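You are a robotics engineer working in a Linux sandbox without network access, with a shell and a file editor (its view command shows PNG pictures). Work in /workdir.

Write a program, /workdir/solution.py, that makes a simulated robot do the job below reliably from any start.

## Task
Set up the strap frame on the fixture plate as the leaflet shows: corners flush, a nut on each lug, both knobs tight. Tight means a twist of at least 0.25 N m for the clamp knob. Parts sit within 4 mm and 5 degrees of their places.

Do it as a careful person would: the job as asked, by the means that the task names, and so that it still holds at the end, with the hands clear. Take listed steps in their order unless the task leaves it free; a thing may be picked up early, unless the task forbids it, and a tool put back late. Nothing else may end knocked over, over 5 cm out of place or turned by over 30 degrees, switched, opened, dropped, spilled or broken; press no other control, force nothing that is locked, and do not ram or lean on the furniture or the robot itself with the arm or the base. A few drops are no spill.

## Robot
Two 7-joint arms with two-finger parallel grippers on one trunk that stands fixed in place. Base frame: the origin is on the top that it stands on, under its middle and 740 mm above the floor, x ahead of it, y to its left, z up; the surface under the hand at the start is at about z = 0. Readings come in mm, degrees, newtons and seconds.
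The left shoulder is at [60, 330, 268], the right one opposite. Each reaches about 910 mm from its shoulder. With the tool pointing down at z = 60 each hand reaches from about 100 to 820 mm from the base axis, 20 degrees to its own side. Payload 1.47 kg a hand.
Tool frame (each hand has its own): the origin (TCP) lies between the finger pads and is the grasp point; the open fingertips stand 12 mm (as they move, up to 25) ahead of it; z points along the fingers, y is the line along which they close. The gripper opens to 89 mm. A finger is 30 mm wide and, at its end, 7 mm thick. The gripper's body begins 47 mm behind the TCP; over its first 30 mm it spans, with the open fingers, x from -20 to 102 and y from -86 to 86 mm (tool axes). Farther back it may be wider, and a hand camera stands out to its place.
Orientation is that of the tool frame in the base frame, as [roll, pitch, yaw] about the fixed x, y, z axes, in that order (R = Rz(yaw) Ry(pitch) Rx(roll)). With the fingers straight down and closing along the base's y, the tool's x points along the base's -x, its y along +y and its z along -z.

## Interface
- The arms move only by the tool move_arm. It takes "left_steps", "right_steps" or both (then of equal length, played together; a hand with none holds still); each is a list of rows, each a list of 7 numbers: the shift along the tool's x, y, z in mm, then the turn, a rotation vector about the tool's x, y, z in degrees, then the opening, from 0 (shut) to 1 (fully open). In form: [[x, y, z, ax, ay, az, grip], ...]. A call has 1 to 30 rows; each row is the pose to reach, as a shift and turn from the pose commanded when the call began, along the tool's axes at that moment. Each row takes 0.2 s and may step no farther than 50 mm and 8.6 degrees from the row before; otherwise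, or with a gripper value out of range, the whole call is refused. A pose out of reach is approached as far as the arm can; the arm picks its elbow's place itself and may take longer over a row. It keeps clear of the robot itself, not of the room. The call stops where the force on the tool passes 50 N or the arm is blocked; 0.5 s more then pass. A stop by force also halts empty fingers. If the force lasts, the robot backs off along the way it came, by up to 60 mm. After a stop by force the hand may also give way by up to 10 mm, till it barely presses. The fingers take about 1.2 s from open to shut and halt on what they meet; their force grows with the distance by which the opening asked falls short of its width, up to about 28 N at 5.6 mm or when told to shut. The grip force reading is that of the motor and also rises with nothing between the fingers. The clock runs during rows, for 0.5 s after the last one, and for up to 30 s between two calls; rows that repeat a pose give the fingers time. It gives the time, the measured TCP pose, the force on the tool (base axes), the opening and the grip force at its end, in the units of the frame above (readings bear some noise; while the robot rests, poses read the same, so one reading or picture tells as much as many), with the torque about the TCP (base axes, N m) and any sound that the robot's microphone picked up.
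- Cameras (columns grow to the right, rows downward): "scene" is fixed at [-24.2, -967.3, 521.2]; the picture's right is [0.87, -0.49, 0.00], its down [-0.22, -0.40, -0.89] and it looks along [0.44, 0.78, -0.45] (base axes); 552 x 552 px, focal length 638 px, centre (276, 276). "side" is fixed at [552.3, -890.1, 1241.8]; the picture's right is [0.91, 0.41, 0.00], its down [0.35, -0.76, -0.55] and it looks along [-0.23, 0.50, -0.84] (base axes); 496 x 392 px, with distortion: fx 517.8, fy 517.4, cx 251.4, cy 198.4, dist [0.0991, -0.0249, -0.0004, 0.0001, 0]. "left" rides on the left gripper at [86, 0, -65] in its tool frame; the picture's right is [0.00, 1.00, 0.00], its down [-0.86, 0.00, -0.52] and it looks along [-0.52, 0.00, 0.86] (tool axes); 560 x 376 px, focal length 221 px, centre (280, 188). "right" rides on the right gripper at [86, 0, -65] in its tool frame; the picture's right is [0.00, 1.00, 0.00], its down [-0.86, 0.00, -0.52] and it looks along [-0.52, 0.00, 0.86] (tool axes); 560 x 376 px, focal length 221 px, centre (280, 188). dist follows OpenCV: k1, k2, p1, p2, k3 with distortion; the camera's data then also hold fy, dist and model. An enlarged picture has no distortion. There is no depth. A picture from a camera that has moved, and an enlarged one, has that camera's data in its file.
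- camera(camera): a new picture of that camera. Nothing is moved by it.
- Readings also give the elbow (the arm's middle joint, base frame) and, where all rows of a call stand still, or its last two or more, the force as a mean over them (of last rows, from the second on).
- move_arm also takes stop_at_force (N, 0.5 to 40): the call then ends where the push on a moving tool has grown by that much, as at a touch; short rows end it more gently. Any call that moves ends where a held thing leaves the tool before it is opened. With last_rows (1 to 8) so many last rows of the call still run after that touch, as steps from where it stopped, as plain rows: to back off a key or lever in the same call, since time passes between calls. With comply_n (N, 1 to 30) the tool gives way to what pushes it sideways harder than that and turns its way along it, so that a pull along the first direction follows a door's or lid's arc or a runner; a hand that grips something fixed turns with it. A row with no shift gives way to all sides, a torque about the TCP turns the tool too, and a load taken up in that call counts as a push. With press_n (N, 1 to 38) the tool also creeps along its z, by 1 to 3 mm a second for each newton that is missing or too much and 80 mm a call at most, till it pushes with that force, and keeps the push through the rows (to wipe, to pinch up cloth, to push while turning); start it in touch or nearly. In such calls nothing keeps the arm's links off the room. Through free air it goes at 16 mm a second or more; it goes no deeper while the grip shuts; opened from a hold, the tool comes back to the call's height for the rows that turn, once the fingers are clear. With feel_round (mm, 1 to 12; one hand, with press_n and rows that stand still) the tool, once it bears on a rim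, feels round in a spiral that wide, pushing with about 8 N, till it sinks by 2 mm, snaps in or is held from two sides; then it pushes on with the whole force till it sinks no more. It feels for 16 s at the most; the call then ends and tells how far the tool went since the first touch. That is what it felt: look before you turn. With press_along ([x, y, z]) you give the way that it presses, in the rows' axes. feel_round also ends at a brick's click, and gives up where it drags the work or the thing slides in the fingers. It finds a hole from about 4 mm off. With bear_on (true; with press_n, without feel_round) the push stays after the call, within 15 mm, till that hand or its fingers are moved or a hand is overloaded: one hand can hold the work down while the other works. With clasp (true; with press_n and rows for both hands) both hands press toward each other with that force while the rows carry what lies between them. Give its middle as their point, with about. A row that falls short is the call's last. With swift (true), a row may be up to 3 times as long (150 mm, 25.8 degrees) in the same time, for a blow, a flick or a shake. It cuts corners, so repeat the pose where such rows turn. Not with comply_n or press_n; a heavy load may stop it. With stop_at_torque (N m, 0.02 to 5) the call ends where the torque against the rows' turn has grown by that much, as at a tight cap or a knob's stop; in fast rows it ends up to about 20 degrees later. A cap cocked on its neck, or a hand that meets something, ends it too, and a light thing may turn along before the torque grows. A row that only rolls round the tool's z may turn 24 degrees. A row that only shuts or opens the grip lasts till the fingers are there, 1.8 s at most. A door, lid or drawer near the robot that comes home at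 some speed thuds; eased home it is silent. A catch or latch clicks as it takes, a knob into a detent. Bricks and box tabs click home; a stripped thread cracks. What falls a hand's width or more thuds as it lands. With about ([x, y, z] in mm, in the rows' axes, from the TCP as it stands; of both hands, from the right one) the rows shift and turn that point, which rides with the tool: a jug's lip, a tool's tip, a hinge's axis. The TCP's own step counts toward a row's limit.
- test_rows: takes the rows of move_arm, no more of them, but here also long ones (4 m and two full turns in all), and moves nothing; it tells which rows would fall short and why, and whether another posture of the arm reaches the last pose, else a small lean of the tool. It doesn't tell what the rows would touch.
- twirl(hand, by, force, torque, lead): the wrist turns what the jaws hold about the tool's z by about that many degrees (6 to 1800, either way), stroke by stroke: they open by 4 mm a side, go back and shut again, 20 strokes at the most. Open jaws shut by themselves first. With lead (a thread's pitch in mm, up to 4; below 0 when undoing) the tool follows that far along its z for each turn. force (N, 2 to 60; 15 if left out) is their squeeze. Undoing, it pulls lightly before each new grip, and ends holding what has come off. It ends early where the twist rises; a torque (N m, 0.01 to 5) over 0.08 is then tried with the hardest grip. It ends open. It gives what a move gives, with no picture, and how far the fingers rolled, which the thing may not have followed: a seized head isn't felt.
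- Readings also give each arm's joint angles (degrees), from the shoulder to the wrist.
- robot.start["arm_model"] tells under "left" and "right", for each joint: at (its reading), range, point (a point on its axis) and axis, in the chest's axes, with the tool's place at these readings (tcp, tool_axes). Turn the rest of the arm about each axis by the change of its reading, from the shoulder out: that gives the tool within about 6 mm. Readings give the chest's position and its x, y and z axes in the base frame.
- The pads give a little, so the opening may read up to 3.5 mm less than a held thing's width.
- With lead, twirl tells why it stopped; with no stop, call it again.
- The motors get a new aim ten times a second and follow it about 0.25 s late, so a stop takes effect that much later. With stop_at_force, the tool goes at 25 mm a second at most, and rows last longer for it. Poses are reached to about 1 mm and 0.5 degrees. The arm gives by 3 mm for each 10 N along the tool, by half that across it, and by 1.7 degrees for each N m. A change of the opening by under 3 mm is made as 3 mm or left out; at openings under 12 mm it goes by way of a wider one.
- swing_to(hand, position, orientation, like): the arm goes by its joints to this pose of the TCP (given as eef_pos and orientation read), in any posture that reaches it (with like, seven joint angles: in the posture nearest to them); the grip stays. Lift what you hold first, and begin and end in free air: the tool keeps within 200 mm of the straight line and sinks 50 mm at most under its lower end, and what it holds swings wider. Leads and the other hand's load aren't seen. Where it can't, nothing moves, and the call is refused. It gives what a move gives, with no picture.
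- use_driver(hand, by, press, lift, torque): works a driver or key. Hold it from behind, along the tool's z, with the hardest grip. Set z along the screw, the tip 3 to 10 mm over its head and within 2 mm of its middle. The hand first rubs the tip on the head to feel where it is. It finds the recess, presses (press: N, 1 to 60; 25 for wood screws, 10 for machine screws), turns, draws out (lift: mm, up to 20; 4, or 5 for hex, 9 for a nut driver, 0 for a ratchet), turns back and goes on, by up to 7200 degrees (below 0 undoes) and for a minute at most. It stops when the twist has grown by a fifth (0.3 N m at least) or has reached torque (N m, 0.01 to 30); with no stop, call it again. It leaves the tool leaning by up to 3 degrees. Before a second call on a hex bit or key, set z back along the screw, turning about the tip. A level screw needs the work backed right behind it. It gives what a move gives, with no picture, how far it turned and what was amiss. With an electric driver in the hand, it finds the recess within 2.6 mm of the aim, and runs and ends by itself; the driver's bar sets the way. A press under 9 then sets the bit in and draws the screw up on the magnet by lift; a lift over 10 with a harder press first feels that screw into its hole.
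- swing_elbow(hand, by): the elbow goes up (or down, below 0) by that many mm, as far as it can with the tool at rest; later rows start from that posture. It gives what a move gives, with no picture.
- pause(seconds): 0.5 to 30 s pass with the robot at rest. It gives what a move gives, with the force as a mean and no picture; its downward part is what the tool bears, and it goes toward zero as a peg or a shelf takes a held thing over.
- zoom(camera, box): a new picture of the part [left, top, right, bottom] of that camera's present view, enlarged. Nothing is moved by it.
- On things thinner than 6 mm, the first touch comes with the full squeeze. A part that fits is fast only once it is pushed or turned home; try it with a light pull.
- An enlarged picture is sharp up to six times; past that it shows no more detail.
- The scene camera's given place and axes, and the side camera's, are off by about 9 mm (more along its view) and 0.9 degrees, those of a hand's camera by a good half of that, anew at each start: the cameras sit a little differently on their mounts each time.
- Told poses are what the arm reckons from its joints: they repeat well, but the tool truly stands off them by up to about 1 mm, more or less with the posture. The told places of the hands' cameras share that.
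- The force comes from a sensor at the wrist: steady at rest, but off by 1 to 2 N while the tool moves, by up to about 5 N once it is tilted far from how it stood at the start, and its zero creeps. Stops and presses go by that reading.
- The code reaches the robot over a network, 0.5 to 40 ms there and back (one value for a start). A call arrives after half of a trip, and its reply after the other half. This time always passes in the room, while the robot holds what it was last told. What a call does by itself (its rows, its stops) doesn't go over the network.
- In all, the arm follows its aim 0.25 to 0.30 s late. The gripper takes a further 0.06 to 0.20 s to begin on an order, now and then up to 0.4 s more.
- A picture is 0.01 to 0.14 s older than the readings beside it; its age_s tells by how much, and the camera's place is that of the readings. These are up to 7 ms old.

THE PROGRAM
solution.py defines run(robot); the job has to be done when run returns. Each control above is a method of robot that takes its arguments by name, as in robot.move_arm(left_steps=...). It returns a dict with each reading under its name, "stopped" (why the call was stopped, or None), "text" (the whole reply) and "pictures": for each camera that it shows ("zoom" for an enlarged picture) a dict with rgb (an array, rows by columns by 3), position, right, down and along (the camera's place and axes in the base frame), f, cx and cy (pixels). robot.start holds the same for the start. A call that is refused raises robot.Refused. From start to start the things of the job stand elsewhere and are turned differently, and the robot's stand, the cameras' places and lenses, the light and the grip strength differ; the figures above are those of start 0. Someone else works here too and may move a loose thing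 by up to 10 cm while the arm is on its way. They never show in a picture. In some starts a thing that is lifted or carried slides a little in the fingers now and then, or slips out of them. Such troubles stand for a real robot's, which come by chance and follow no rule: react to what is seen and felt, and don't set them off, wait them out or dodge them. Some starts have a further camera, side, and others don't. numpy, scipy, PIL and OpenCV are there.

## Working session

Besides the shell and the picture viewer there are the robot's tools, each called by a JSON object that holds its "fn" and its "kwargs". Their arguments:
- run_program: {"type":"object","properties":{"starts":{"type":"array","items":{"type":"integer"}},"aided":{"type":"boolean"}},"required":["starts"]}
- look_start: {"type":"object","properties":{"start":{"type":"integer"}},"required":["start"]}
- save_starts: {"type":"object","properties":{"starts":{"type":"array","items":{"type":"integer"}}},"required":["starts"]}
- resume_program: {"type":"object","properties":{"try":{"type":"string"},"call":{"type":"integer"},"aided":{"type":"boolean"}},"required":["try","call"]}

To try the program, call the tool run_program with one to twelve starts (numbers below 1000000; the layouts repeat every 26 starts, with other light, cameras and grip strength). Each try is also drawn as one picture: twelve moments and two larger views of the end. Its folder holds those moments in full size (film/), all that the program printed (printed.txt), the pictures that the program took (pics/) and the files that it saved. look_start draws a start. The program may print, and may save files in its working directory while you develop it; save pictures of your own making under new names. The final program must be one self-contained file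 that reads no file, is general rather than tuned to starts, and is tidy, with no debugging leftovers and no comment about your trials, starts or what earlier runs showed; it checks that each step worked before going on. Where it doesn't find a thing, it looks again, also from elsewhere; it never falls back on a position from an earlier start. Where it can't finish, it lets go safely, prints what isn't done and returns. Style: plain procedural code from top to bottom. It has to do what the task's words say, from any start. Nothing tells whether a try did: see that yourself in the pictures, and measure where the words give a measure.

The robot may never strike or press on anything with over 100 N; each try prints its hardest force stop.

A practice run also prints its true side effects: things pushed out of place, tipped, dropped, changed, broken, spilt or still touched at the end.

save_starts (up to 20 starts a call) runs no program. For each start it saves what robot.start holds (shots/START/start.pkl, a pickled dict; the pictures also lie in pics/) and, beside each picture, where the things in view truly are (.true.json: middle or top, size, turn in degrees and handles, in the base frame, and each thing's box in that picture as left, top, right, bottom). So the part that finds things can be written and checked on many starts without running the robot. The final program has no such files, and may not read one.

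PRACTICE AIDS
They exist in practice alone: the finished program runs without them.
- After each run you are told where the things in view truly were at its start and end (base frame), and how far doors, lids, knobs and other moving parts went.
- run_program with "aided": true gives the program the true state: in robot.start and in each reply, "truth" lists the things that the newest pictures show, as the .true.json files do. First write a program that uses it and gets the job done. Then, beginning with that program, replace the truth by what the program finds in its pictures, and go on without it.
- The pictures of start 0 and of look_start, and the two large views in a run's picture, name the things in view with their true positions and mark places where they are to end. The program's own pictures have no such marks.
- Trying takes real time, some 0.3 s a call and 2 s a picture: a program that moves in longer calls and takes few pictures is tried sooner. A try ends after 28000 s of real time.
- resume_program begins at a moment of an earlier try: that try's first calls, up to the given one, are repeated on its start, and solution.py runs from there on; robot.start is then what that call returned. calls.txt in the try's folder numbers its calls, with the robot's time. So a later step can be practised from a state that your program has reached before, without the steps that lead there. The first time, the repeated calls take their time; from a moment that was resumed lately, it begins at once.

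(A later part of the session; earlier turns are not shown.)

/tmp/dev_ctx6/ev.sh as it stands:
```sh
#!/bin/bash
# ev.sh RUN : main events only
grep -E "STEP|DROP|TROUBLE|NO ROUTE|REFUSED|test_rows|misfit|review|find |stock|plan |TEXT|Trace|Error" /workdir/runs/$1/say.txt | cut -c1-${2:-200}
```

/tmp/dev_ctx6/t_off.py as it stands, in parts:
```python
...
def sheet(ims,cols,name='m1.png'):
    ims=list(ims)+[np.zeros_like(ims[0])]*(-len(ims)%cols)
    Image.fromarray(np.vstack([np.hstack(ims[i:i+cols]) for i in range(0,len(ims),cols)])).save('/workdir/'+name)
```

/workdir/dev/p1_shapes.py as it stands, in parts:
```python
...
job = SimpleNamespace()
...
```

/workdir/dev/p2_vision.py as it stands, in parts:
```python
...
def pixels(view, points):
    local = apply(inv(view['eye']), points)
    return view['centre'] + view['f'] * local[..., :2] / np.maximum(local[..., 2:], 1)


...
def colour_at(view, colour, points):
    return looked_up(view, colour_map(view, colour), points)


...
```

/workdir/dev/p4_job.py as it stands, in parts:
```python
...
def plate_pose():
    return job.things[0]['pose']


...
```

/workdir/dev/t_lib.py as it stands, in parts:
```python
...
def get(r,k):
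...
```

```bash
cd /workdir; cat dev/debug.py; cat dev/build.sh dev/ev.sh dev/span.sh dev/t_lib.py; ls runs | tail -30
```

```text
# ======== dev only
import time as _time, pickle as _pickle, os as _os, traceback as _tb
np.set_printoptions(suppress=True, linewidth=200, precision=1)
_D = dict(n=0, t0=_time.time(), k=0, depth=0)
def say(*a):
    print('%4d %5.0f' % (_D['n'], _time.time() - _D['t0']), *a, file=open('say.txt', 'a'))
def _P(T):
    if T is None: return None
    return '[%.1f %.1f %.1f|y%.1f L%.1f]' % (*T[:3, 3], heading(T[:, 1]) - 90, min(lean(T), 180 - lean(T)))
def _keep(tag, obj):
    _D['k'] += 1
    _os.makedirs('d', exist_ok=True)
    _pickle.dump(obj, open('d/%03d_%s.pkl' % (_D['k'], tag), 'wb'))
    return _D['k']
def _slim(views): return [dict(v, cache={}) for v in views]
def _state(): return {k: v for k, v in job.__dict__.items() if k not in ('robot', 'reading')}
class _Spy:
    def __init__(s, robot): s.r, s.start, s.Refused = robot, robot.start, robot.Refused
    def __getattr__(s, name):
        def f(**kw):
            _D['n'] += 1
            try: r = getattr(s.r, name)(**kw)
            except s.Refused as x:
                say('   REFUSED', name, x); raise
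            h = kw.get('hand') or ('left' if 'left_steps' in kw else 'right')
            if name == 'test_rows' and 'short' in r['text']: say('   test_rows', r['text'][:300])
            if name in ('move_arm', 'swing_to', 'twirl'):
                opt = {k: v for k, v in kw.items() if not k.endswith('steps') and k not in ('hand', 'position', 'orientation', 'like')}
                say('     ', name[:5], h[0], np.array(r[h + '_eef_pos']), 'F', np.array(r[h + '_contact_force']), 'w', r[h + '_grip_width'], r[h + '_grip_force'], 't%.0f' % r['t'], opt or '', r['stopped'] or '',
                    np.round(np.array(r[h + '_joint angles']) - kw['like']) if 'like' in kw and np.abs(np.array(r[h + '_joint angles']) - kw['like']).max() > 12 else '')
                if name == 'twirl' or 'feel_round' in kw: say('   TEXT', [l for l in r['text'].split('\n') if not l.startswith(('left_', 'right_', 'chest', 't:'))], r[h + '_moment'], r[h + '_joint angles'])
            return r
        return f
def _wrap(name, after=None, before=None):
    f = globals()[name]
    def g(*a, **kw):
        if before: before(*a, **kw)
        r = f(*a, **kw)
        if after: after(r, *a, **kw)
        return r
    globals()[name] = g
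def _fit_after(r, views, kind, T, spread, others=(), axes=np.eye(3), rounds=4):
    import sys
    who = sys._getframe(2).f_code.co_name
    if len(views) == 1 and sys._getframe(3).f_code.co_name != 'find' and who in ('sight', 'check_hold', 'plate_seen', 'inspect', '<genexpr>'):
        m = SHAPES[kind]['middle']
        k = _keep(who, dict(views=_slim(views[:1] if len(views) < 2 else [dict(views[0], rgb=None)]), kind=kind, T0=T, T=r[0], spread=spread, others=[o for o in others if o['kind'] != 'clutter'], axes=axes, share=r[1], tint=job.table_tint))
        say('   fit', k, who, kind, 'share %.2f' % r[1], 'd', axes.T @ (apply(r[0], m) - apply(T, m)), axes.T @ rotvec_of(r[0][:3, :3] @ T[:3, :3].T))
_wrap('fit', _fit_after)
_wrap('calibrate', lambda r, v, p: say('calibrate', len(v), _P(r), job.camera_fix[v[0]['hand']][:3, 3], _keep('cal', dict(views=_slim(v), plate=p))))
_wrap('map_bench', lambda r, v: say('stock', _keep('stock', dict(views=_slim(v), job=_state(), start={k: x for k, x in job.robot.start.items() if k != 'pictures'})), *['%s %.2f %s;' % (t['kind'], t.get('sure', 1), _P(t['pose'])) for t in job.things if t['kind'] in WAYS and 'step' not in t], sum(t['kind'] == 'clutter' for t in job.things)))
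def _ts_before(views, region, last_seen=()):
    _D['had'] = [(t, 'step' in t) for t in parts()]
    if np.ptp(region[1]) < 800: _D['tk'] = _keep('take', dict(views=_slim(views), region=region, last_seen=last_seen, job=_state()))
def _ts_after(r, views, region, last_seen=()):
    if np.ptp(region[1]) < 800:
        had = [t for t, _ in _D['had']]; d = lambda t: '%s %.2f %s;' % (t['kind'], t['sure'], _P(t['pose']))
        say('find', _D['tk'], '%dv r%.0f' % (len(views), np.ptp(region[1]) / 2), 'NEW', *map(d, without(parts(), *had)), *['GONE ' + t['kind'] + _P(t['pose']) for t in without(had, *parts())], *['SHIFTED ' + d(t) for t, f in _D['had'] if f and 'step' not in t])
_wrap('take_stock', _ts_after, _ts_before)
_wrap('set_aside', before=lambda t: say('ASIDE', t['kind'], _P(t['pose'])))
def _plan_after(r, t, g, centred=False):
    say('plan', t['kind'], _P(t['pose']), '%.0fs' % (_time.time() - _D['tp']), r and '%s cost %.1f w%.0f pick %s -> %s tool %s open %.0f/%.0f hover %.1f' % (r.hand, r.cost, r.width, _P(r.pick.pose @ r.grip), _P(r.place.pose), _P(r.place.pose @ r.grip), r.pick.opening, r.place.opening, r.place.hover), '' if r else _keep('noplan', _state()))
_wrap('plan_move', _plan_after, lambda *a, **k: _D.update(tp=_time.time()))
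_wrap('fit_part', before=lambda k: (say('STEP', k, PLAN[k][0], PLAN[k][1][:2, 3], _keep('step', _state()))))
_wrap('travel', lambda r, h, T: r or say('   NO ROUTE', h, _P(T)))
_init = Trouble.__init__
class _Enough(Exception): pass
def _trouble(s, *a):
    say('TROUBLE', *a); _init(s, *a); _D['troubles'] = _D.get('troubles', 0) + 1
    if _D['troubles'] > _MAX_TROUBLES: raise _Enough
Trouble.__init__ = _trouble
def _survey_before():
    _D['surveys'] = _D.get('surveys', 0) + 1
    if _D['surveys'] > _MAX_SURVEYS: raise _Enough
_wrap('survey', before=_survey_before)
_MAX_TROUBLES, _MAX_SURVEYS = 14, 4
_wrap('settle', before=lambda h, T, r: say('         err', (tool(h) - T)[:3, 3], '%.1f' % apart(tool(h), T)[1]) if not r['stopped'] else None)
_wrap('inspect', lambda r, v, t, g, reach: say('misfit' if reach < 5 else '   review', t['kind'], '%.2f' % r[1], (r[0] - g)[:3, 3], '%.1f' % misfit(dict(t, pose=r[0]), g)[1]) if reach < 5 or r[1] < 0.45 or max(misfit(dict(t, pose=r[0]), g)) > 2 else None)
_run = run
def run(robot):
    try: _run(_Spy(robot))
    except _Enough: print('dev limit')
    except Exception:
        say(_tb.format_exc()); raise
    say('END')
_RES = '/workdir/dev/resume.txt'
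if _os.path.exists(_RES):
    import glob as _glob
    _r, _k = open(_RES).read().split()
    def _load(pat): return _pickle.load(open(sorted(_glob.glob(f'/workdir/runs/{_r}/d/{pat}'))[0], 'rb'))
    def get_ready(robot):
        now = dict(robot.start)
        robot.start = dict(_load('*stock*')['start'])
        job.__dict__.update(_load('%03d_step*' % int(_k)), robot=robot, reading=dict(robot.start, **now))
        for hand in SIDES: job.aim[hand] = tool(hand)
        for t in job.things:
            if 'place' in t: t['step'] = min((k for k in range(len(PLAN)) if PLAN[k][0] == t['kind']), key=lambda k: norm((PLAN[k][1] - t['place'])[:2, 3]))
        job.shaken, job.surveys, job.unfound, job.mishaps = False, 0, 0, []
    find_plate = first_survey = lambda: None
_DROPS = '/workdir/dev/drops.txt'
if _os.path.exists(_DROPS):
    _rng = np.random.default_rng(); _dropped = set(); _seat = seat; _MAX_TROUBLES = 20
    def seat(hand, place):
        step = open_steps()[0]
        if not _dropped:
            _D['plan'] = eval(open(_DROPS).read(), dict(rng=_rng)); _dropped.add(-1); say('DROPS', _D['plan'])
        if step in _D['plan'] and step not in _dropped:
            _dropped.add(step)
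            spot = plate_pose() @ flat(_rng.uniform(-95, 95), _rng.uniform(-150, 150), 0, _rng.uniform(-40, 40)) @ pose((0, 0, 0), place[:3, :3]) @ inv(job.held['in_hand'])
            spot[2, 3] = 155
            here = _rng.uniform() < 0.67
            if here: spot = backed(job.aim[hand], -_rng.uniform(0, 60))
            if move(hand, spot) if here else travel(hand, spot):
                say('DROP', job.held['kind'], _P(spot)); w = job.held['width']
                job.robot.move_arm(**{hand + '_steps': [[0] * 6 + [min(1, (w + 12) / 89)]] * 2}); set_grip(hand, 0)
        _seat(hand, place)
#!/bin/bash
cd /workdir/dev; cat p1_shapes.py p2_vision.py p2b_search.py p2c_find.py p3_arm.py p4_job.py > ../solution.py
[ "$1" = final ] || cat debug.py >> ../solution.py
python -c "import ast;ast.parse(open('/workdir/solution.py').read())" && wc -l ../solution.py
#!/bin/bash
# ev.sh RUN : main events only
grep -E "STEP|ASIDE|DROP|TROUBLE|NO ROUTE|REFUSED|test_rows|misfit|review|find |stock|plan |TEXT|Trace|Error" /workdir/runs/$1/say.txt | cut -c1-${2:-200}
#!/bin/bash
# span.sh RUN FROM TO [width]
awk -v a=$2 -v b=$3 '$1>=a && $1<=b' /workdir/runs/$1/say.txt | grep -v -E " err |swing" | awk '{$2="";$1=$1};1' | sed -E "s/stopped in row [0-9]+ \((left|right) hand\): /STOP /; s/\{'stop_at_force': ([0-9]+)\}/sf\1/; s/the force on the tool changed.*/touch/" | cut -c1-${4:-170}
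import sys,pickle,time,os,json,glob
exec(''.join(open('/workdir/dev/'+f).read() for f in('p1_shapes.py','p2_vision.py','p2b_search.py','p2c_find.py','p3_arm.py','p4_job.py')))
from PIL import Image
np.set_printoptions(suppress=True,linewidth=170,precision=2)
exec('def crop'+open('/workdir/dev/t_off.py').read().split('def crop')[1])
def rundir(r): return sorted(glob.glob(f'/workdir/runs/{r}*'))[-1] if not os.path.isdir(f'/workdir/runs/{r}') else f'/workdir/runs/{r}'
def get(r,k):
    f=sorted(glob.glob(rundir(r)+'/d/'+('%03d_*'%k if isinstance(k,int) else '*'+k+'*')))[0]; d=pickle.load(open(f,'rb'))
    if 'job' in d: job.__dict__.update(d['job'])
    if 'things' in d: job.__dict__.update(d)
    for t in getattr(job,'things',[]):
        if 'place' in t: t['step'] = min((k for k in range(len(PLAN)) if PLAN[k][0] == t['kind']), key=lambda k: norm((PLAN[k][1] - t['place'])[:2, 3]))
    if getattr(job,'things',None) and job.things[0]['kind']=='plate' and not any(t['kind']=='wall' for t in job.things): job.things.insert(2,dict(kind='wall',pose=job.things[0]['pose']))
    if 'tint' in d: job.table_tint=d['tint']
    if 'start' in d: job.robot=SimpleNamespace(start=d['start'])
    return d
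def P_(T): return '[%.1f %.1f %.1f|y%.1f L%.1f]' % (*T[:3, 3], heading(T[:, 1]) - 90, lean(T))
def show(r):
    return r and '%s cost %.1f w%.0f pick %s -> %s tool %s open %.0f/%.0f hover %.1f grip %s' % (r.hand, r.cost, r.width, Q_(r.pick.pose @ r.grip), P_(r.place.pose), Q_(r.place.pose @ r.grip), r.pick.opening, r.place.opening, r.place.hover, apply(r.grip,(0,0,finger_reach(r.width))).round(1))
def Q_(T): return '[%.0f %.0f %.0f|y%.0f L%.0f%s]' % (*T[:3, 3], heading(T[:, 1]) - 90, lean(-T), 'u' if T[2,0]>0 else 'd')
def plan_for(thing,step):
    t=time.time(); goals=[(0,T) for T in twins(thing['kind'],plate_pose()@PLAN[step][1])]
    p=plan_move(thing,lambda h,g:goals,thing['kind']=='knob'); how='fit'; t1=time.time()
    if not p: p=plan_set_down(thing); how='ASIDE'
    print(' ',thing['kind'],P_(thing['pose']),how,'%.0f+%.0fs'%(t1-t,time.time()-t1),show(p),flush=True); return p
015_start3
015_start4
015_start5
015_start6
015_start7
015_start8
015_start9
016_start2
017_start10
017_start12
017_start3
017_start5
017_start6
018_start12
019_start11
019_start4
019_start7
019_start8
019_start9
020_start1
020_start10
020_start12
020_start2
020_start3
021_start2
022_start27
022_start28
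022_start30
022_start33
022_start35
```

```bash
cd /workdir; dev/ev.sh 022_start27 230 | head -90
```

```text
 105   240 stock 3 rack 0.94 [241.0 -269.2 0.0|y-0.0 L0.0]; rail 0.44 [360.4 -286.7 0.0|y-0.0 L0.0]; bar 0.97 [326.6 296.0 0.0|y-186.1 L0.0]; bar 0.87 [470.3 425.8 0.0|y34.3 L0.0]; knob 0.82 [445.2 -310.0 0.0|y32.6 L0.0]; knob 0.7
 105   240 STEP 0 stop pin [75. 75.] 4
 105   240 plan stop pin [413.9 -460.0 0.0|y-5.5 L0.0] 0s right cost 0.5 w25 pick [413.9 -460.0 42.2|y-200.5 L0.0] -> [356.3 105.2 6.0|y-120.0 L0.0] tool [356.3 105.2 48.2|y-120.0 L0.0] open 39/39 hover 0.0 
 118   263 DROPS [4, 19, 7]
 133   276 misfit stop pin 0.76 [0.4 0.2 0.8] 0.0
 133   276 STEP 1 stop pin [ 75. -75.] 15
 133   276 plan stop pin [461.5 -63.2 0.0|y1.2 L0.0] 0s right cost 0.5 w25 pick [461.5 -63.2 42.2|y-133.8 L0.0] -> [356.2 -44.8 6.0|y-135.0 L0.0] tool [356.2 -44.8 48.2|y-135.0 L0.0] open 39/39 hover 0.0 
 157   295 misfit stop pin 0.77 [0.4 0.3 0.4] 0.0
 157   295 STEP 2 stop pin [-75.  75.] 26
 157   295 plan stop pin [218.6 -166.2 -0.0|y8.3 L0.0] 0s left cost 1.7 w25 pick [218.6 -166.2 42.2|y-246.7 L0.0] -> [206.3 105.3 6.0|y-240.0 L0.0] tool [206.3 105.3 48.2|y-240.0 L0.0] open 39/39 hover 0.0 
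 190   324 misfit stop pin 0.81 [ 0.1 -0.1  0.4] 0.0
 190   324 STEP 3 stop pin [-75. -75.] 37
 190   324 plan stop pin [498.2 -216.5 0.0|y12.3 L0.0] 0s right cost 1.1 w25 pick [498.2 -216.5 42.2|y-182.7 L0.0] -> [206.2 -44.7 6.0|y-120.0 L0.0] tool [206.2 -44.7 48.2|y-120.0 L0.0] open 39/39 hover 0.0 
 226   357 misfit stop pin 0.87 [0.1 0.  0.7] 0.0
 226   357 STEP 4 locating pin [ 25. 125.] 48
 226   360 plan locating pin [216.5 -435.9 0.0|y-1.3 L0.0] 3s right cost 2.8 w8 pick [219.2 -437.5 46.6|y-211.3 L12.0] -> [306.3 155.3 4.0|y-120.0 L0.0] tool [307.8 158.0 50.6|y-120.0 L12.0] open 22/22 hover 0.0 
 240   373 DROP locating pin [230.0 -443.5 120.9|y-211.3 L12.0]
 242   374 TROUBLE the locating pin has slipped out of the fingers
 271   401 find 52 4v r195 NEW locating pin 0.79 [236.7 -452.3 11.1|y-53.4 L80.3];
 302   433 find 53 4v r240 NEW
 302   433 STEP 4 locating pin [ 25. 125.] 54
 302   434 plan locating pin [98.3 -149.7 0.0|y8.5 L0.0] 0s left cost 1.5 w8 pick [99.6 -150.6 46.9|y-216.5 L6.0] -> [306.3 155.3 4.0|y-210.0 L0.0] tool [307.6 154.5 50.8|y-210.0 L6.0] open 22/22 hover 0.0 
 337   471 misfit locating pin 0.78 [0.4 0.1 0.7] 0.0
 337   471 STEP 5 locating pin [ -25. -125.] 65
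 371   496 find 66 4v r65 NEW locating pin 0.85 [236.8 -452.1 11.1|y-53.3 L80.3];
 371   497 plan locating pin [236.8 -452.1 11.1|y-53.3 L80.3] 1s None 67
 371   497 ASIDE locating pin [236.8 -452.1 11.1|y-53.3 L80.3]
 371   499 plan locating pin [236.8 -452.1 11.1|y-53.3 L80.3] 2s right cost 11.7 w8 pick [260.6 -484.1 30.1|y-233.3 L33.7] -> [550.0 -296.7 0.4|y-90.0 L4.0] tool [550.0 -319.5 38.3|y-90.0 L62.0] open 22/22 hover 0.0 
 390   523 STEP 5 locating pin [ -25. -125.] 73
 419   555 find 74 4v r65 NEW locating pin 0.75 [536.7 -286.3 11.1|y-213.0 L80.3];
 419   557 plan locating pin [536.7 -286.3 11.1|y-213.0 L80.3] 2s None 76
 419   557 ASIDE locating pin [536.7 -286.3 11.1|y-213.0 L80.3]
 419   559 plan locating pin [536.7 -286.3 11.1|y-213.0 L80.3] 2s None 77
 419   564 plan locating pin [536.7 -286.3 11.1|y-213.0 L80.3] 5s right cost 2.9 w8 pick [511.0 -269.6 28.2|y-33.0 L2.3] -> [446.4 -400.0 11.4|y-180.0 L80.0] tool [477.1 -400.0 28.2|y-180.0 L2.0] open 22/22 hover 0.0 
 438   591 STEP 5 locating pin [ -25. -125.] 83
 467   617 find 84 4v r65 NEW locating pin 0.82 [447.0 -399.5 11.4|y-179.8 L80.0];
 467   617 plan locating pin [447.0 -399.5 11.4|y-179.8 L80.0] 1s None 85
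 467   617 ASIDE locating pin [447.0 -399.5 11.4|y-179.8 L80.0]
 467   619 plan locating pin [447.0 -399.5 11.4|y-179.8 L80.0] 1s right cost 11.7 w8 pick [487.1 -399.4 30.1|y-179.8 L34.0] -> [585.0 -271.7 0.4|y-90.0 L4.0] tool [585.0 -294.5 38.3|y-90.0 L62.0] open 22/22 hover 0.0 
 474   628 TROUBLE the locating pin is not where it was
 504   658 find 89 4v r195 NEW locating pin 0.81 [447.0 -399.7 11.4|y-180.0 L80.0];
 535   698 find 90 4v r240 NEW
 535   698 STEP 5 locating pin [ -25. -125.] 91
 564   726 find 92 4v r65 NEW locating pin 0.84 [446.9 -399.6 11.4|y-179.9 L80.0];
 564   727 plan locating pin [446.9 -399.6 11.4|y-179.9 L80.0] 1s None 93
 564   727 ASIDE locating pin [446.9 -399.6 11.4|y-179.9 L80.0]
 564   728 plan locating pin [446.9 -399.6 11.4|y-179.9 L80.0] 1s right cost 11.7 w8 pick [486.9 -399.5 30.1|y-179.9 L34.0] -> [585.0 -271.7 0.4|y-90.0 L4.0] tool [585.0 -294.5 38.3|y-90.0 L62.0] open 22/22 hover 0.0 
 571   737 TROUBLE the locating pin is not where it was
 601   768 find 97 4v r195 NEW locating pin 0.81 [446.9 -399.7 11.4|y-179.9 L80.0];
 632   807 find 98 4v r240 NEW
 632   807 STEP 5 locating pin [ -25. -125.] 99
 661   835 find 100 4v r65 NEW locating pin 0.82 [446.9 -399.7 11.4|y-179.8 L80.0];
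 661   836 plan locating pin [446.9 -399.7 11.4|y-179.8 L80.0] 1s None 101
 661   836 ASIDE locating pin [446.9 -399.7 11.4|y-179.8 L80.0]
 661   837 plan locating pin [446.9 -399.7 11.4|y-179.8 L80.0] 1s right cost 11.7 w8 pick [486.9 -399.5 30.1|y-179.8 L34.0] -> [585.0 -271.7 0.4|y-90.0 L4.0] tool [585.0 -294.5 38.3|y-90.0 L62.0] open 22/22 hover 0.0 
 668   846 TROUBLE the locating pin is not where it was
 698   872 find 105 4v r195 NEW locating pin 0.82 [446.9 -399.7 11.4|y-179.9 L80.0];
 729   903 find 106 4v r240 NEW
 729   903 STEP 5 locating pin [ -25. -125.] 107
 758   927 find 108 4v r65 NEW locating pin 0.83 [447.0 -399.5 11.4|y-179.9 L80.0];
 758   928 plan locating pin [447.0 -399.5 11.4|y-179.9 L80.0] 1s None 109
 758   928 ASIDE locating pin [447.0 -399.5 11.4|y-179.9 L80.0]
 758   930 plan locating pin [447.0 -399.5 11.4|y-179.9 L80.0] 1s right cost 11.7 w8 pick [487.0 -399.4 30.1|y-179.9 L34.0] -> [585.0 -271.7 0.4|y-90.0 L4.0] tool [585.0 -294.5 38.3|y-90.0 L62.0] open 22/22 hover 0.0 
 765   938 TROUBLE the locating pin is not where it was
 795   965 find 113 4v r195 NEW locating pin 0.81 [446.9 -399.7 11.4|y-179.9 L80.0];
 826   997 find 114 4v r240 NEW
 826   997 STEP 5 locating pin [ -25. -125.] 115
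 855  1022 find 116 4v r65 NEW locating pin 0.83 [447.0 -399.5 11.4|y-179.9 L80.0];
 855  1023 plan locating pin [447.0 -399.5 11.4|y-179.9 L80.0] 1s None 117
 855  1023 ASIDE locating pin [447.0 -399.5 11.4|y-179.9 L80.0]
 855  1025 plan locating pin [447.0 -399.5 11.4|y-179.9 L80.0] 1s right cost 11.7 w8 pick [487.1 -399.4 30.1|y-179.9 L34.0] -> [585.0 -271.7 0.4|y-90.0 L4.0] tool [585.0 -294.5 38.3|y-90.0 L62.0] open 22/22 hover 0.0 
 862  1033 TROUBLE the locating pin is not where it was
 892  1060 find 121 4v r195 NEW locating pin 0.81 [447.0 -399.6 11.4|y-179.9 L80.0];
 923  1095 find 122 4v r240 NEW
 923  1095 STEP 5 locating pin [ -25. -125.] 123
 952  1120 find 124 4v r65 NEW locating pin 0.83 [446.9 -399.6 11.4|y-179.8 L80.0];
 952  1121 plan locating pin [446.9 -399.6 11.4|y-179.8 L80.0] 1s None 125
 952  1121 ASIDE locating pin [446.9 -399.6 11.4|y-179.8 L80.0]
 952  1123 plan locating pin [446.9 -399.6 11.4|y-179.8 L80.0] 2s right cost 11.7 w8 pick [487.0 -399.4 30.1|y-179.8 L34.0] -> [585.0 -271.7 0.4|y-90.0 L4.0] tool [585.0 -294.5 38.3|y-90.0 L62.0] open 22/22 hover 0.0 
 959  1131 TROUBLE the locating pin is not where it was
 989  1161 find 129 4v r195 NEW locating pin 0.81 [446.9 -399.6 11.4|y-179.9 L80.0];
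1020  1191 find 130 4v r240 NEW
1020  1191 STEP 5 locating pin [ -25. -125.] 131
1049  1216 find 132 4v r65 NEW locating pin 0.81 [446.9 -399.6 11.4|y-179.9 L80.0];
1049  1218 plan locating pin [446.9 -399.6 11.4|y-179.9 L80.0] 1s None 133
1049  1218 ASIDE locating pin [446.9 -399.6 11.4|y-179.9 L80.0]
1049  1220 plan locating pin [446.9 -399.6 11.4|y-179.9 L80.0] 2s right cost 11.7 w8 pick [486.9 -399.6 30.1|y-179.9 L34.0] -> [585.0 -271.7 0.4|y-90.0 L4.0] tool [585.0 -294.5 38.3|y-90.0 L62.0] open 22/22 hover 0.0 
1056  1228 TROUBLE the locating pin is not where it was
1086  1256 find 137 4v r195 NEW locating pin 0.81 [447.1 -399.7 11.4|y-180.0 L80.0];
1117  1293 find 138 4v r240 NEW
```

```bash
cd /workdir; dev/ev.sh 022_start30 230 | head -70; ls runs/022_start30 runs/022_start30/d | head -80
```

```text
 101   215 stock 3 rack 0.91 [292.2 -118.8 0.0|y0.1 L0.0]; rail 0.45 [411.7 -135.7 0.0|y0.3 L0.0]; bar 0.98 [410.9 484.1 0.0|y-192.8 L0.0]; bar 0.78 [470.7 384.1 0.0|y8.4 L0.0]; knob 0.86 [488.2 -192.3 0.0|y30.3 L0.0]; knob 0.81 [
 101   215 STEP 0 stop pin [75. 75.] 4
 101   215 plan stop pin [161.4 114.4 0.0|y2.7 L0.0] 0s right cost 1.0 w25 pick [161.4 114.4 42.2|y-102.3 L0.0] -> [406.7 255.8 6.0|y-120.0 L0.0] tool [406.7 255.8 48.2|y-120.0 L0.0] open 39/39 hover 0.0 
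 112   236 DROPS [4, 18, 6]
 125   246 misfit stop pin 0.75 [0.4 0.2 1.1] 0.0
 125   246 STEP 1 stop pin [ 75. -75.] 15
 125   246 plan stop pin [198.1 -151.8 0.0|y-5.4 L0.0] 0s left cost 0.6 w25 pick [198.1 -151.8 42.2|y-260.4 L0.0] -> [406.7 105.8 6.0|y-210.0 L0.0] tool [406.7 105.8 48.2|y-210.0 L0.0] open 39/39 hover 0.0 
 162   278 misfit stop pin 0.78 [0.5 0.1 0.4] 0.0
 162   278 STEP 2 stop pin [-75.  75.] 26
 162   279 plan stop pin [304.8 -312.1 0.0|y7.3 L0.0] 1s right cost 2.0 w25 pick [304.8 -312.1 42.2|y-172.7 L0.0] -> [256.7 255.8 6.0|y-105.0 L0.0] tool [256.7 255.8 48.2|y-105.0 L0.0] open 39/39 hover 0.0 
 198   310 misfit stop pin 0.72 [0.  0.6 1.1] 0.0
 198   310 STEP 3 stop pin [-75. -75.] 37
 198   310 plan stop pin [277.9 -254.3 0.0|y-7.5 L0.0] 0s left cost 1.6 w25 pick [277.9 -254.3 42.2|y-247.5 L0.0] -> [256.7 105.8 6.0|y-225.0 L0.0] tool [256.7 105.8 48.2|y-225.0 L0.0] open 39/39 hover 0.0 
 236   340 misfit stop pin 0.78 [0.3 0.2 0.4] 0.0
 236   340 STEP 4 locating pin [ 25. 125.] 48
 236   340 plan locating pin [562.6 -194.1 0.0|y-0.4 L0.0] 0s right cost 1.5 w8 pick [562.6 -194.1 47.0|y-165.4 L0.0] -> [356.7 305.8 4.0|y-120.0 L0.0] tool [356.7 305.8 50.9|y-120.0 L0.0] open 22/22 hover 0.0 
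 257   358 DROP locating pin [562.1 -195.1 115.7|y-165.4 L0.0]
 259   360 TROUBLE the locating pin has slipped out of the fingers
 289   381 find 52 4v r195 NEW locating pin 0.73 [562.4 -207.7 11.1|y-87.7 L80.3];
 325   409 find 53 4v r240 NEW
 325   409 STEP 4 locating pin [ 25. 125.] 54
 325   409 plan locating pin [192.4 -210.7 0.0|y-0.8 L0.0] 0s left cost 1.7 w8 pick [194.0 -210.7 46.9|y-180.8 L6.0] -> [356.7 305.8 4.0|y-180.0 L0.0] tool [358.2 305.8 50.9|y-180.0 L6.0] open 22/22 hover 0.0 
 354   434 misfit locating pin 0.90 [0.2 0.2 0.6] 0.0
 354   434 STEP 5 locating pin [ -25. -125.] 65
 390   458 find 66 4v r65 NEW locating pin 0.82 [562.4 -207.9 11.1|y-87.8 L80.3];
 390   458 plan locating pin [562.4 -207.9 11.1|y-87.8 L80.3] 1s None 67
 390   458 ASIDE locating pin [562.4 -207.9 11.1|y-87.8 L80.3]
 390   460 plan locating pin [562.4 -207.9 11.1|y-87.8 L80.3] 1s right cost 12.3 w8 pick [563.9 -247.8 30.1|y-267.8 L33.7] -> [515.0 -98.3 0.4|y90.0 L4.0] tool [515.0 -75.5 38.3|y90.0 L62.0] open 22/22 hover 0.0 
 399   469 TROUBLE the fingers met something on their way down to the locating pin
 429   488 find 71 4v r195 NEW locating pin 0.78 [562.2 -207.8 11.1|y-87.6 L80.3];
 465   515 find 72 4v r240 NEW
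 465   515 STEP 5 locating pin [ -25. -125.] 73
 501   538 find 74 4v r65 NEW locating pin 0.82 [562.4 -207.8 11.1|y-87.9 L80.3];
 501   539 plan locating pin [562.4 -207.8 11.1|y-87.9 L80.3] 1s None 75
 501   539 ASIDE locating pin [562.4 -207.8 11.1|y-87.9 L80.3]
 501   542 plan locating pin [562.4 -207.8 11.1|y-87.9 L80.3] 3s right cost 13.3 w8 pick [563.8 -247.7 30.1|y-267.9 L33.7] -> [515.0 -98.3 0.4|y90.0 L4.0] tool [515.0 -75.5 38.3|y90.0 L62.0] open 22/22 hover 0.0 
 510   551 TROUBLE the fingers met something on their way down to the locating pin
 540   571 find 79 4v r195 NEW locating pin 0.80 [562.3 -207.8 11.1|y-87.6 L80.3];
 576   597 find 80 4v r240 NEW
 576   597 STEP 5 locating pin [ -25. -125.] 81
 612   626 find 82 4v r65 NEW locating pin 0.83 [562.2 -207.9 11.1|y-87.8 L80.3];
 612   627 plan locating pin [562.2 -207.9 11.1|y-87.8 L80.3] 1s None 83
 612   627 ASIDE locating pin [562.2 -207.9 11.1|y-87.8 L80.3]
 612   628 plan locating pin [562.2 -207.9 11.1|y-87.8 L80.3] 1s right cost 14.3 w8 pick [563.7 -247.8 30.1|y-267.8 L33.7] -> [515.0 -98.3 0.4|y90.0 L4.0] tool [515.0 -75.5 38.3|y90.0 L62.0] open 22/22 hover 0.0 
 621   638 TROUBLE the fingers met something on their way down to the locating pin
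 651   660 find 87 4v r195 NEW locating pin 0.79 [562.3 -207.7 11.1|y-87.6 L80.3];
 687   690 find 88 4v r240 NEW
 687   690 STEP 5 locating pin [ -25. -125.] 89
 723   716 find 90 4v r65 NEW locating pin 0.82 [562.3 -207.7 11.1|y-87.9 L80.3];
 723   718 plan locating pin [562.3 -207.7 11.1|y-87.9 L80.3] 1s None 91
 723   718 ASIDE locating pin [562.3 -207.7 11.1|y-87.9 L80.3]
 723   719 plan locating pin [562.3 -207.7 11.1|y-87.9 L80.3] 2s right cost 15.3 w8 pick [563.7 -247.6 30.1|y-267.9 L33.7] -> [515.0 -98.3 0.4|y90.0 L4.0] tool [515.0 -75.5 38.3|y90.0 L62.0] open 22/22 hover 0.0 
 732   730 TROUBLE the fingers met something on their way down to the locating pin
 762   753 find 95 4v r195 NEW locating pin 0.80 [562.3 -207.9 11.1|y-87.5 L80.3];
 798   783 find 96 4v r240 NEW
 798   783 STEP 5 locating pin [ -25. -125.] 97
 834   811 find 98 4v r65 NEW locating pin 0.83 [562.4 -207.8 11.1|y-87.8 L80.3];
 834   812 plan locating pin [562.4 -207.8 11.1|y-87.8 L80.3] 1s None 99
 834   812 ASIDE locating pin [562.4 -207.8 11.1|y-87.8 L80.3]
 834   814 plan locating pin [562.4 -207.8 11.1|y-87.8 L80.3] 2s right cost 16.3 w8 pick [563.9 -247.7 30.1|y-267.8 L33.7] -> [515.0 -98.3 0.4|y90.0 L4.0] tool [515.0 -75.5 38.3|y90.0 L62.0] open 22/22 hover 0.0 
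 843   826 TROUBLE the fingers met something on their way down to the locating pin
 873   846 find 103 4v r195 NEW locating pin 0.78 [562.4 -207.8 11.1|y-87.6 L80.3];
 909   872 find 104 4v r240 NEW
 909   872 STEP 5 locating pin [ -25. -125.] 105
 945   894 find 106 4v r65 NEW locating pin 0.83 [562.3 -207.8 11.1|y-87.9 L80.3];
 945   896 plan locating pin [562.3 -207.8 11.1|y-87.9 L80.3] 1s None 107
 945   896 ASIDE locating pin [562.3 -207.8 11.1|y-87.9 L80.3]
 945   897 plan locating pin [562.3 -207.8 11.1|y-87.9 L80.3] 2s right cost 17.3 w8 pick [563.8 -247.7 30.1|y-267.9 L33.7] -> [515.0 -98.3 0.4|y90.0 L4.0] tool [515.0 -75.5 38.3|y90.0 L62.0] open 22/22 hover 0.0 
 954   906 TROUBLE the fingers met something on their way down to the locating pin
 984   925 find 111 4v r195 NEW locating pin 0.81 [562.4 -207.6 11.1|y-87.6 L80.3];
runs/022_start30:
calls.txt
d
film
film.png
pics
printed.txt
say.txt
solution.py

runs/022_start30/d:
001_cal.pkl
002_cal.pkl
003_stock.pkl
004_step.pkl
005_sight.pkl
006_sight.pkl
007_sight.pkl
008_plate_seen.pkl
009_check_hold.pkl
010_check_hold.pkl
011_check_hold.pkl
012_check_hold.pkl
013_plate_seen.pkl
014_<genexpr>.pkl
015_step.pkl
016_sight.pkl
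017_sight.pkl
018_sight.pkl
019_plate_seen.pkl
020_check_hold.pkl
021_check_hold.pkl
022_check_hold.pkl
023_check_hold.pkl
024_plate_seen.pkl
025_<genexpr>.pkl
026_step.pkl
027_sight.pkl
028_sight.pkl
029_sight.pkl
030_plate_seen.pkl
031_check_hold.pkl
032_check_hold.pkl
033_check_hold.pkl
034_check_hold.pkl
035_plate_seen.pkl
036_<genexpr>.pkl
037_step.pkl
038_sight.pkl
039_sight.pkl
040_sight.pkl
041_plate_seen.pkl
042_check_hold.pkl
043_check_hold.pkl
044_check_hold.pkl
045_check_hold.pkl
046_plate_seen.pkl
047_<genexpr>.pkl
048_step.pkl
049_sight.pkl
050_sight.pkl
051_sight.pkl
052_take.pkl
053_take.pkl
054_step.pkl
055_sight.pkl
056_sight.pkl
057_sight.pkl
058_plate_seen.pkl
059_check_hold.pkl
060_check_hold.pkl
061_check_hold.pkl
062_check_hold.pkl
063_plate_seen.pkl
064_<genexpr>.pkl
065_step.pkl
066_take.pkl
067_noplan.pkl
068_sight.pkl
069_sight.pkl
```

```bash
cd /workdir; cat /tmp/v3.py /tmp/v.py; dev/span.sh 022_start30 390 400; dev/span.sh 022_start27 467 475; python /tmp/v3.py 022_start30:68 022_start30:69 022_start30:70 022_start27:86 022_start27:87 022_start27:88
```

```text
exec(open('/workdir/dev/t_lib.py').read())
ims=[]
for a in sys.argv[1:]:
    r,k=a.split(':'); e=get(r,int(k)); v=e['views'][0]
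    im=(255*(v['rgb']/255.)**0.7).astype(np.uint8).copy()
    for p in outline(v,SHAPES[e['kind']],e['T'],())[1]: cv2.circle(im,(int(p[0]),int(p[1])),1,(0,255,0),-1)
    ims.append(im)
sheet(ims,3)
exec(open('/workdir/dev/t_lib.py').read())
r,k=sys.argv[1].split(':'); get(r,'stock'); d=get(r,int(k)); V=d['views']
c=np.array(eval(sys.argv[2]),float); rad=float(sys.argv[3]); tiles=[]
for v in V[:6]:
    uv=pixels(v,c); s=v['f']*rad/norm(v['eye'][:3,3]-c)
    im=Image.fromarray(v['rgb']).crop((int(uv[0]-s),int(uv[1]-s),int(uv[0]+s),int(uv[1]+s))).resize((400,400),Image.LANCZOS); tiles.append(np.array(im))
Image.fromarray(np.hstack(tiles)).save('/workdir/m1.png')
390  find 66 4v r65 NEW locating pin 0.82 [562.4 -207.9 11.1|y-87.8 L80.3];
390  plan locating pin [562.4 -207.9 11.1|y-87.8 L80.3] 1s None 67
390  ASIDE locating pin [562.4 -207.9 11.1|y-87.8 L80.3]
390  plan locating pin [562.4 -207.9 11.1|y-87.8 L80.3] 1s right cost 12.3 w8 pick [563.9 -247.8 30.1|y-267.8 L33.7] -> [515.0 -98.3 0.4|y90.0 L4.0] tool [515.0 -75.5 38.
394  move_ r [ 565.2 -283.4 150.5] F [ 0.4 -0.1 -0.5] w 45.5 0.1 t452
395  fit 68 sight locating pin share 0.85 d [-0.1 0.2 0. ] [-0. -0. 0.2]
395  fit 69 sight locating pin share 0.85 d [ 0. -0. -0.] [-0. -0. -0.]
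396  move_ r [ 564.3 -247.3 55.3] F [ 0.6 0. -0.2] w 45.5 0.1 t454
397  fit 70 sight locating pin share 0.64 d [-0.8 -1.2 0. ] [-0. -0. -0.1]
398  move_ r [ 563.5 -247.7 54.9] F [ 0.5 -0.2 -0.2] w 22.4 0.0 t455
399  move_ r [ 563. -247.8 48.1] F [ 0.3 -0.3 -0.3] w 22.4 0.1 t456 sf4 STOP touch
399  TROUBLE the fingers met something on their way down to the locating pin
400  move_ r [ 564.3 -278.3 150.3] F [ 0.5 -0.4 -0.3] w 22.4 0.1 t458
467  find 84 4v r65 NEW locating pin 0.82 [447.0 -399.5 11.4|y-179.8 L80.0];
467  plan locating pin [447.0 -399.5 11.4|y-179.8 L80.0] 1s None 85
467  ASIDE locating pin [447.0 -399.5 11.4|y-179.8 L80.0]
467  plan locating pin [447.0 -399.5 11.4|y-179.8 L80.0] 1s right cost 11.7 w8 pick [487.1 -399.4 30.1|y-179.8 L34.0] -> [585.0 -271.7 0.4|y-90.0 L4.0] tool [585.0 -294.5
471  move_ r [ 523.3 -399.2 149.1] F [-0.5 -1.9 -0.8] w 44.8 0.0 t556
472  fit 86 sight locating pin share 0.83 d [ 0.4 -0.3 0. ] [-0. -0. -0.1]
472  fit 87 sight locating pin share 0.83 d [-0. -0. 0.] [-0. -0. 0.]
473  move_ r [ 497.4 -400. 68.2] F [ 0. -0.7 21.9] w 44.8 0.2 t558
474  fit 88 sight locating pin share 0.30 d [2.6 0.3 0. ] [-0. -0. 1.]
474  TROUBLE the locating pin is not where it was
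475  move_ r [ 517.9 -398.9 134. ] F [-0.6 -1.8 -0.7] w 44.8 0.0 t560
```

View /workdir/m1.png

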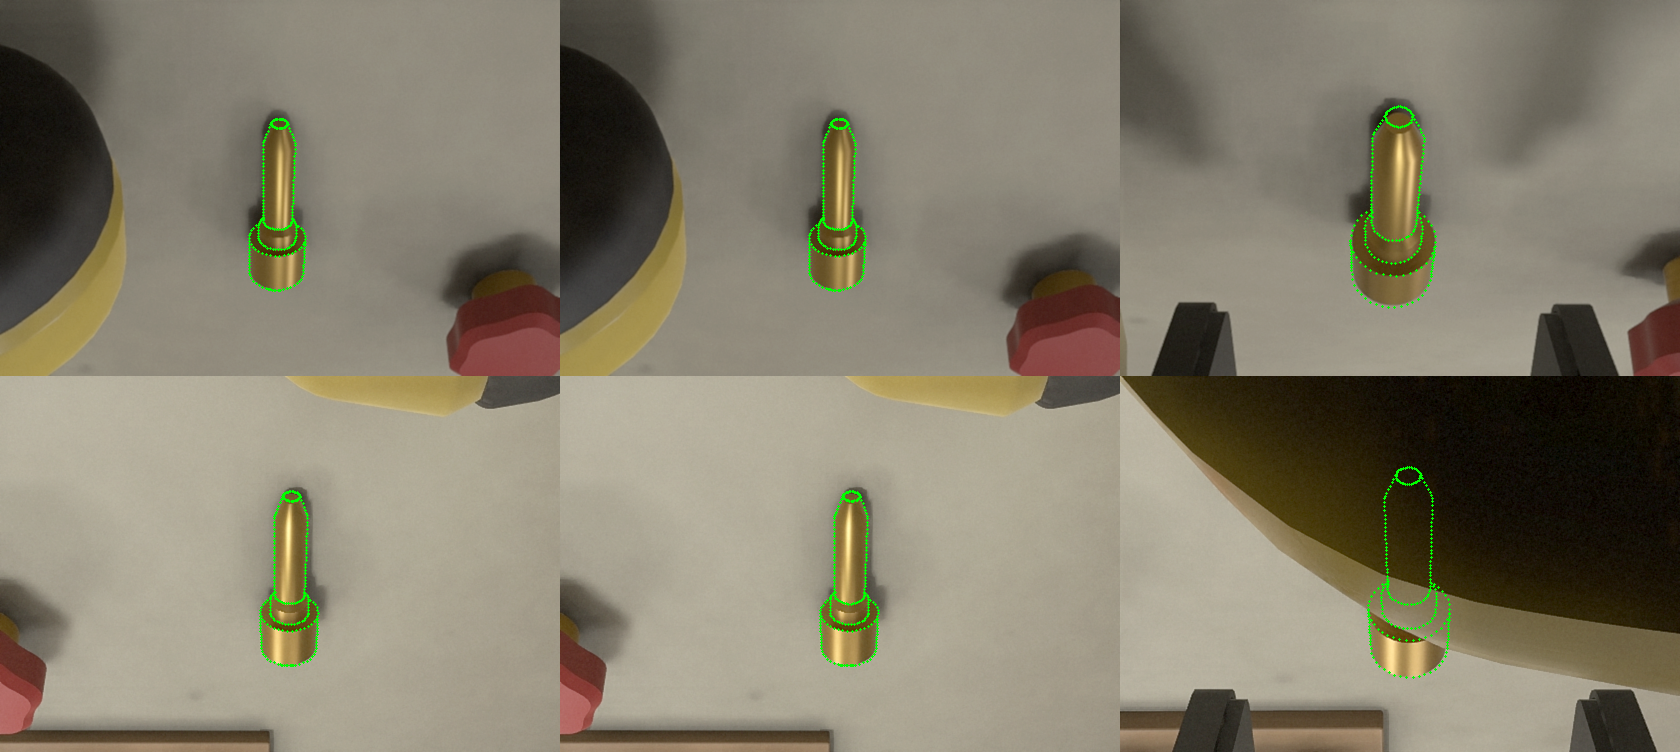

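```bash
cd /workdir; cat > /tmp/c1.py <<'E'
exec(open('/workdir/dev/t_lib.py').read())
ims=[]
for r in sys.argv[1:]:
    d=get(r,'stock'); V=d['views']
    xs, ys = np.arange(-80,900,1.5), np.arange(-900,780,1.5)
    grid=np.stack(np.broadcast_arrays(xs[:,None],ys,20.),axis=2)
    acc=[]
    for v in V:
        uv=np.float32(pixels(v,grid)-.5)
        im=cv2.remap(v['rgb'].astype(np.float32),uv,None,cv2.INTER_LINEAR,borderValue=(-1000,)*3)
        m=colour_at(v,'table',grid)
        im[~np.isfinite(m)]=np.nan; im[im<0]=np.nan
        acc.append(im)
    im=np.nan_to_num(np.nanmedian(acc,0)).astype(np.uint8).copy()
    for t in job.things:
        if t['kind']=='clutter':
            x,y,z=t['pose'][:3,3]; cv2.circle(im,(int((y-ys[0])/1.5),int((x-xs[0])/1.5)),2,(255,int(z*2),255),-1)
    print(r,len(V),sum(t['kind']=='clutter' for t in job.things),plate_pose()[:2,3])
    ims.append(cv2.resize(im[::-1,::-1],None,fx=.8,fy=.8))
sheet(ims,2)
E
OMP_NUM_THREADS=1 python /tmp/c1.py 022_start27 022_start30 022_start35 022_start28 2>&1 | grep -v Warn
```

```text
  im=np.nan_to_num(np.nanmedian(acc,0)).astype(np.uint8).copy()
022_start27 8 347 [281.22  30.27]
022_start30 8 0 [331.66 180.83]
022_start35 8 62 [331.41 129.57]
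022_start28 8 475 [ 330.15 -120.04]
```

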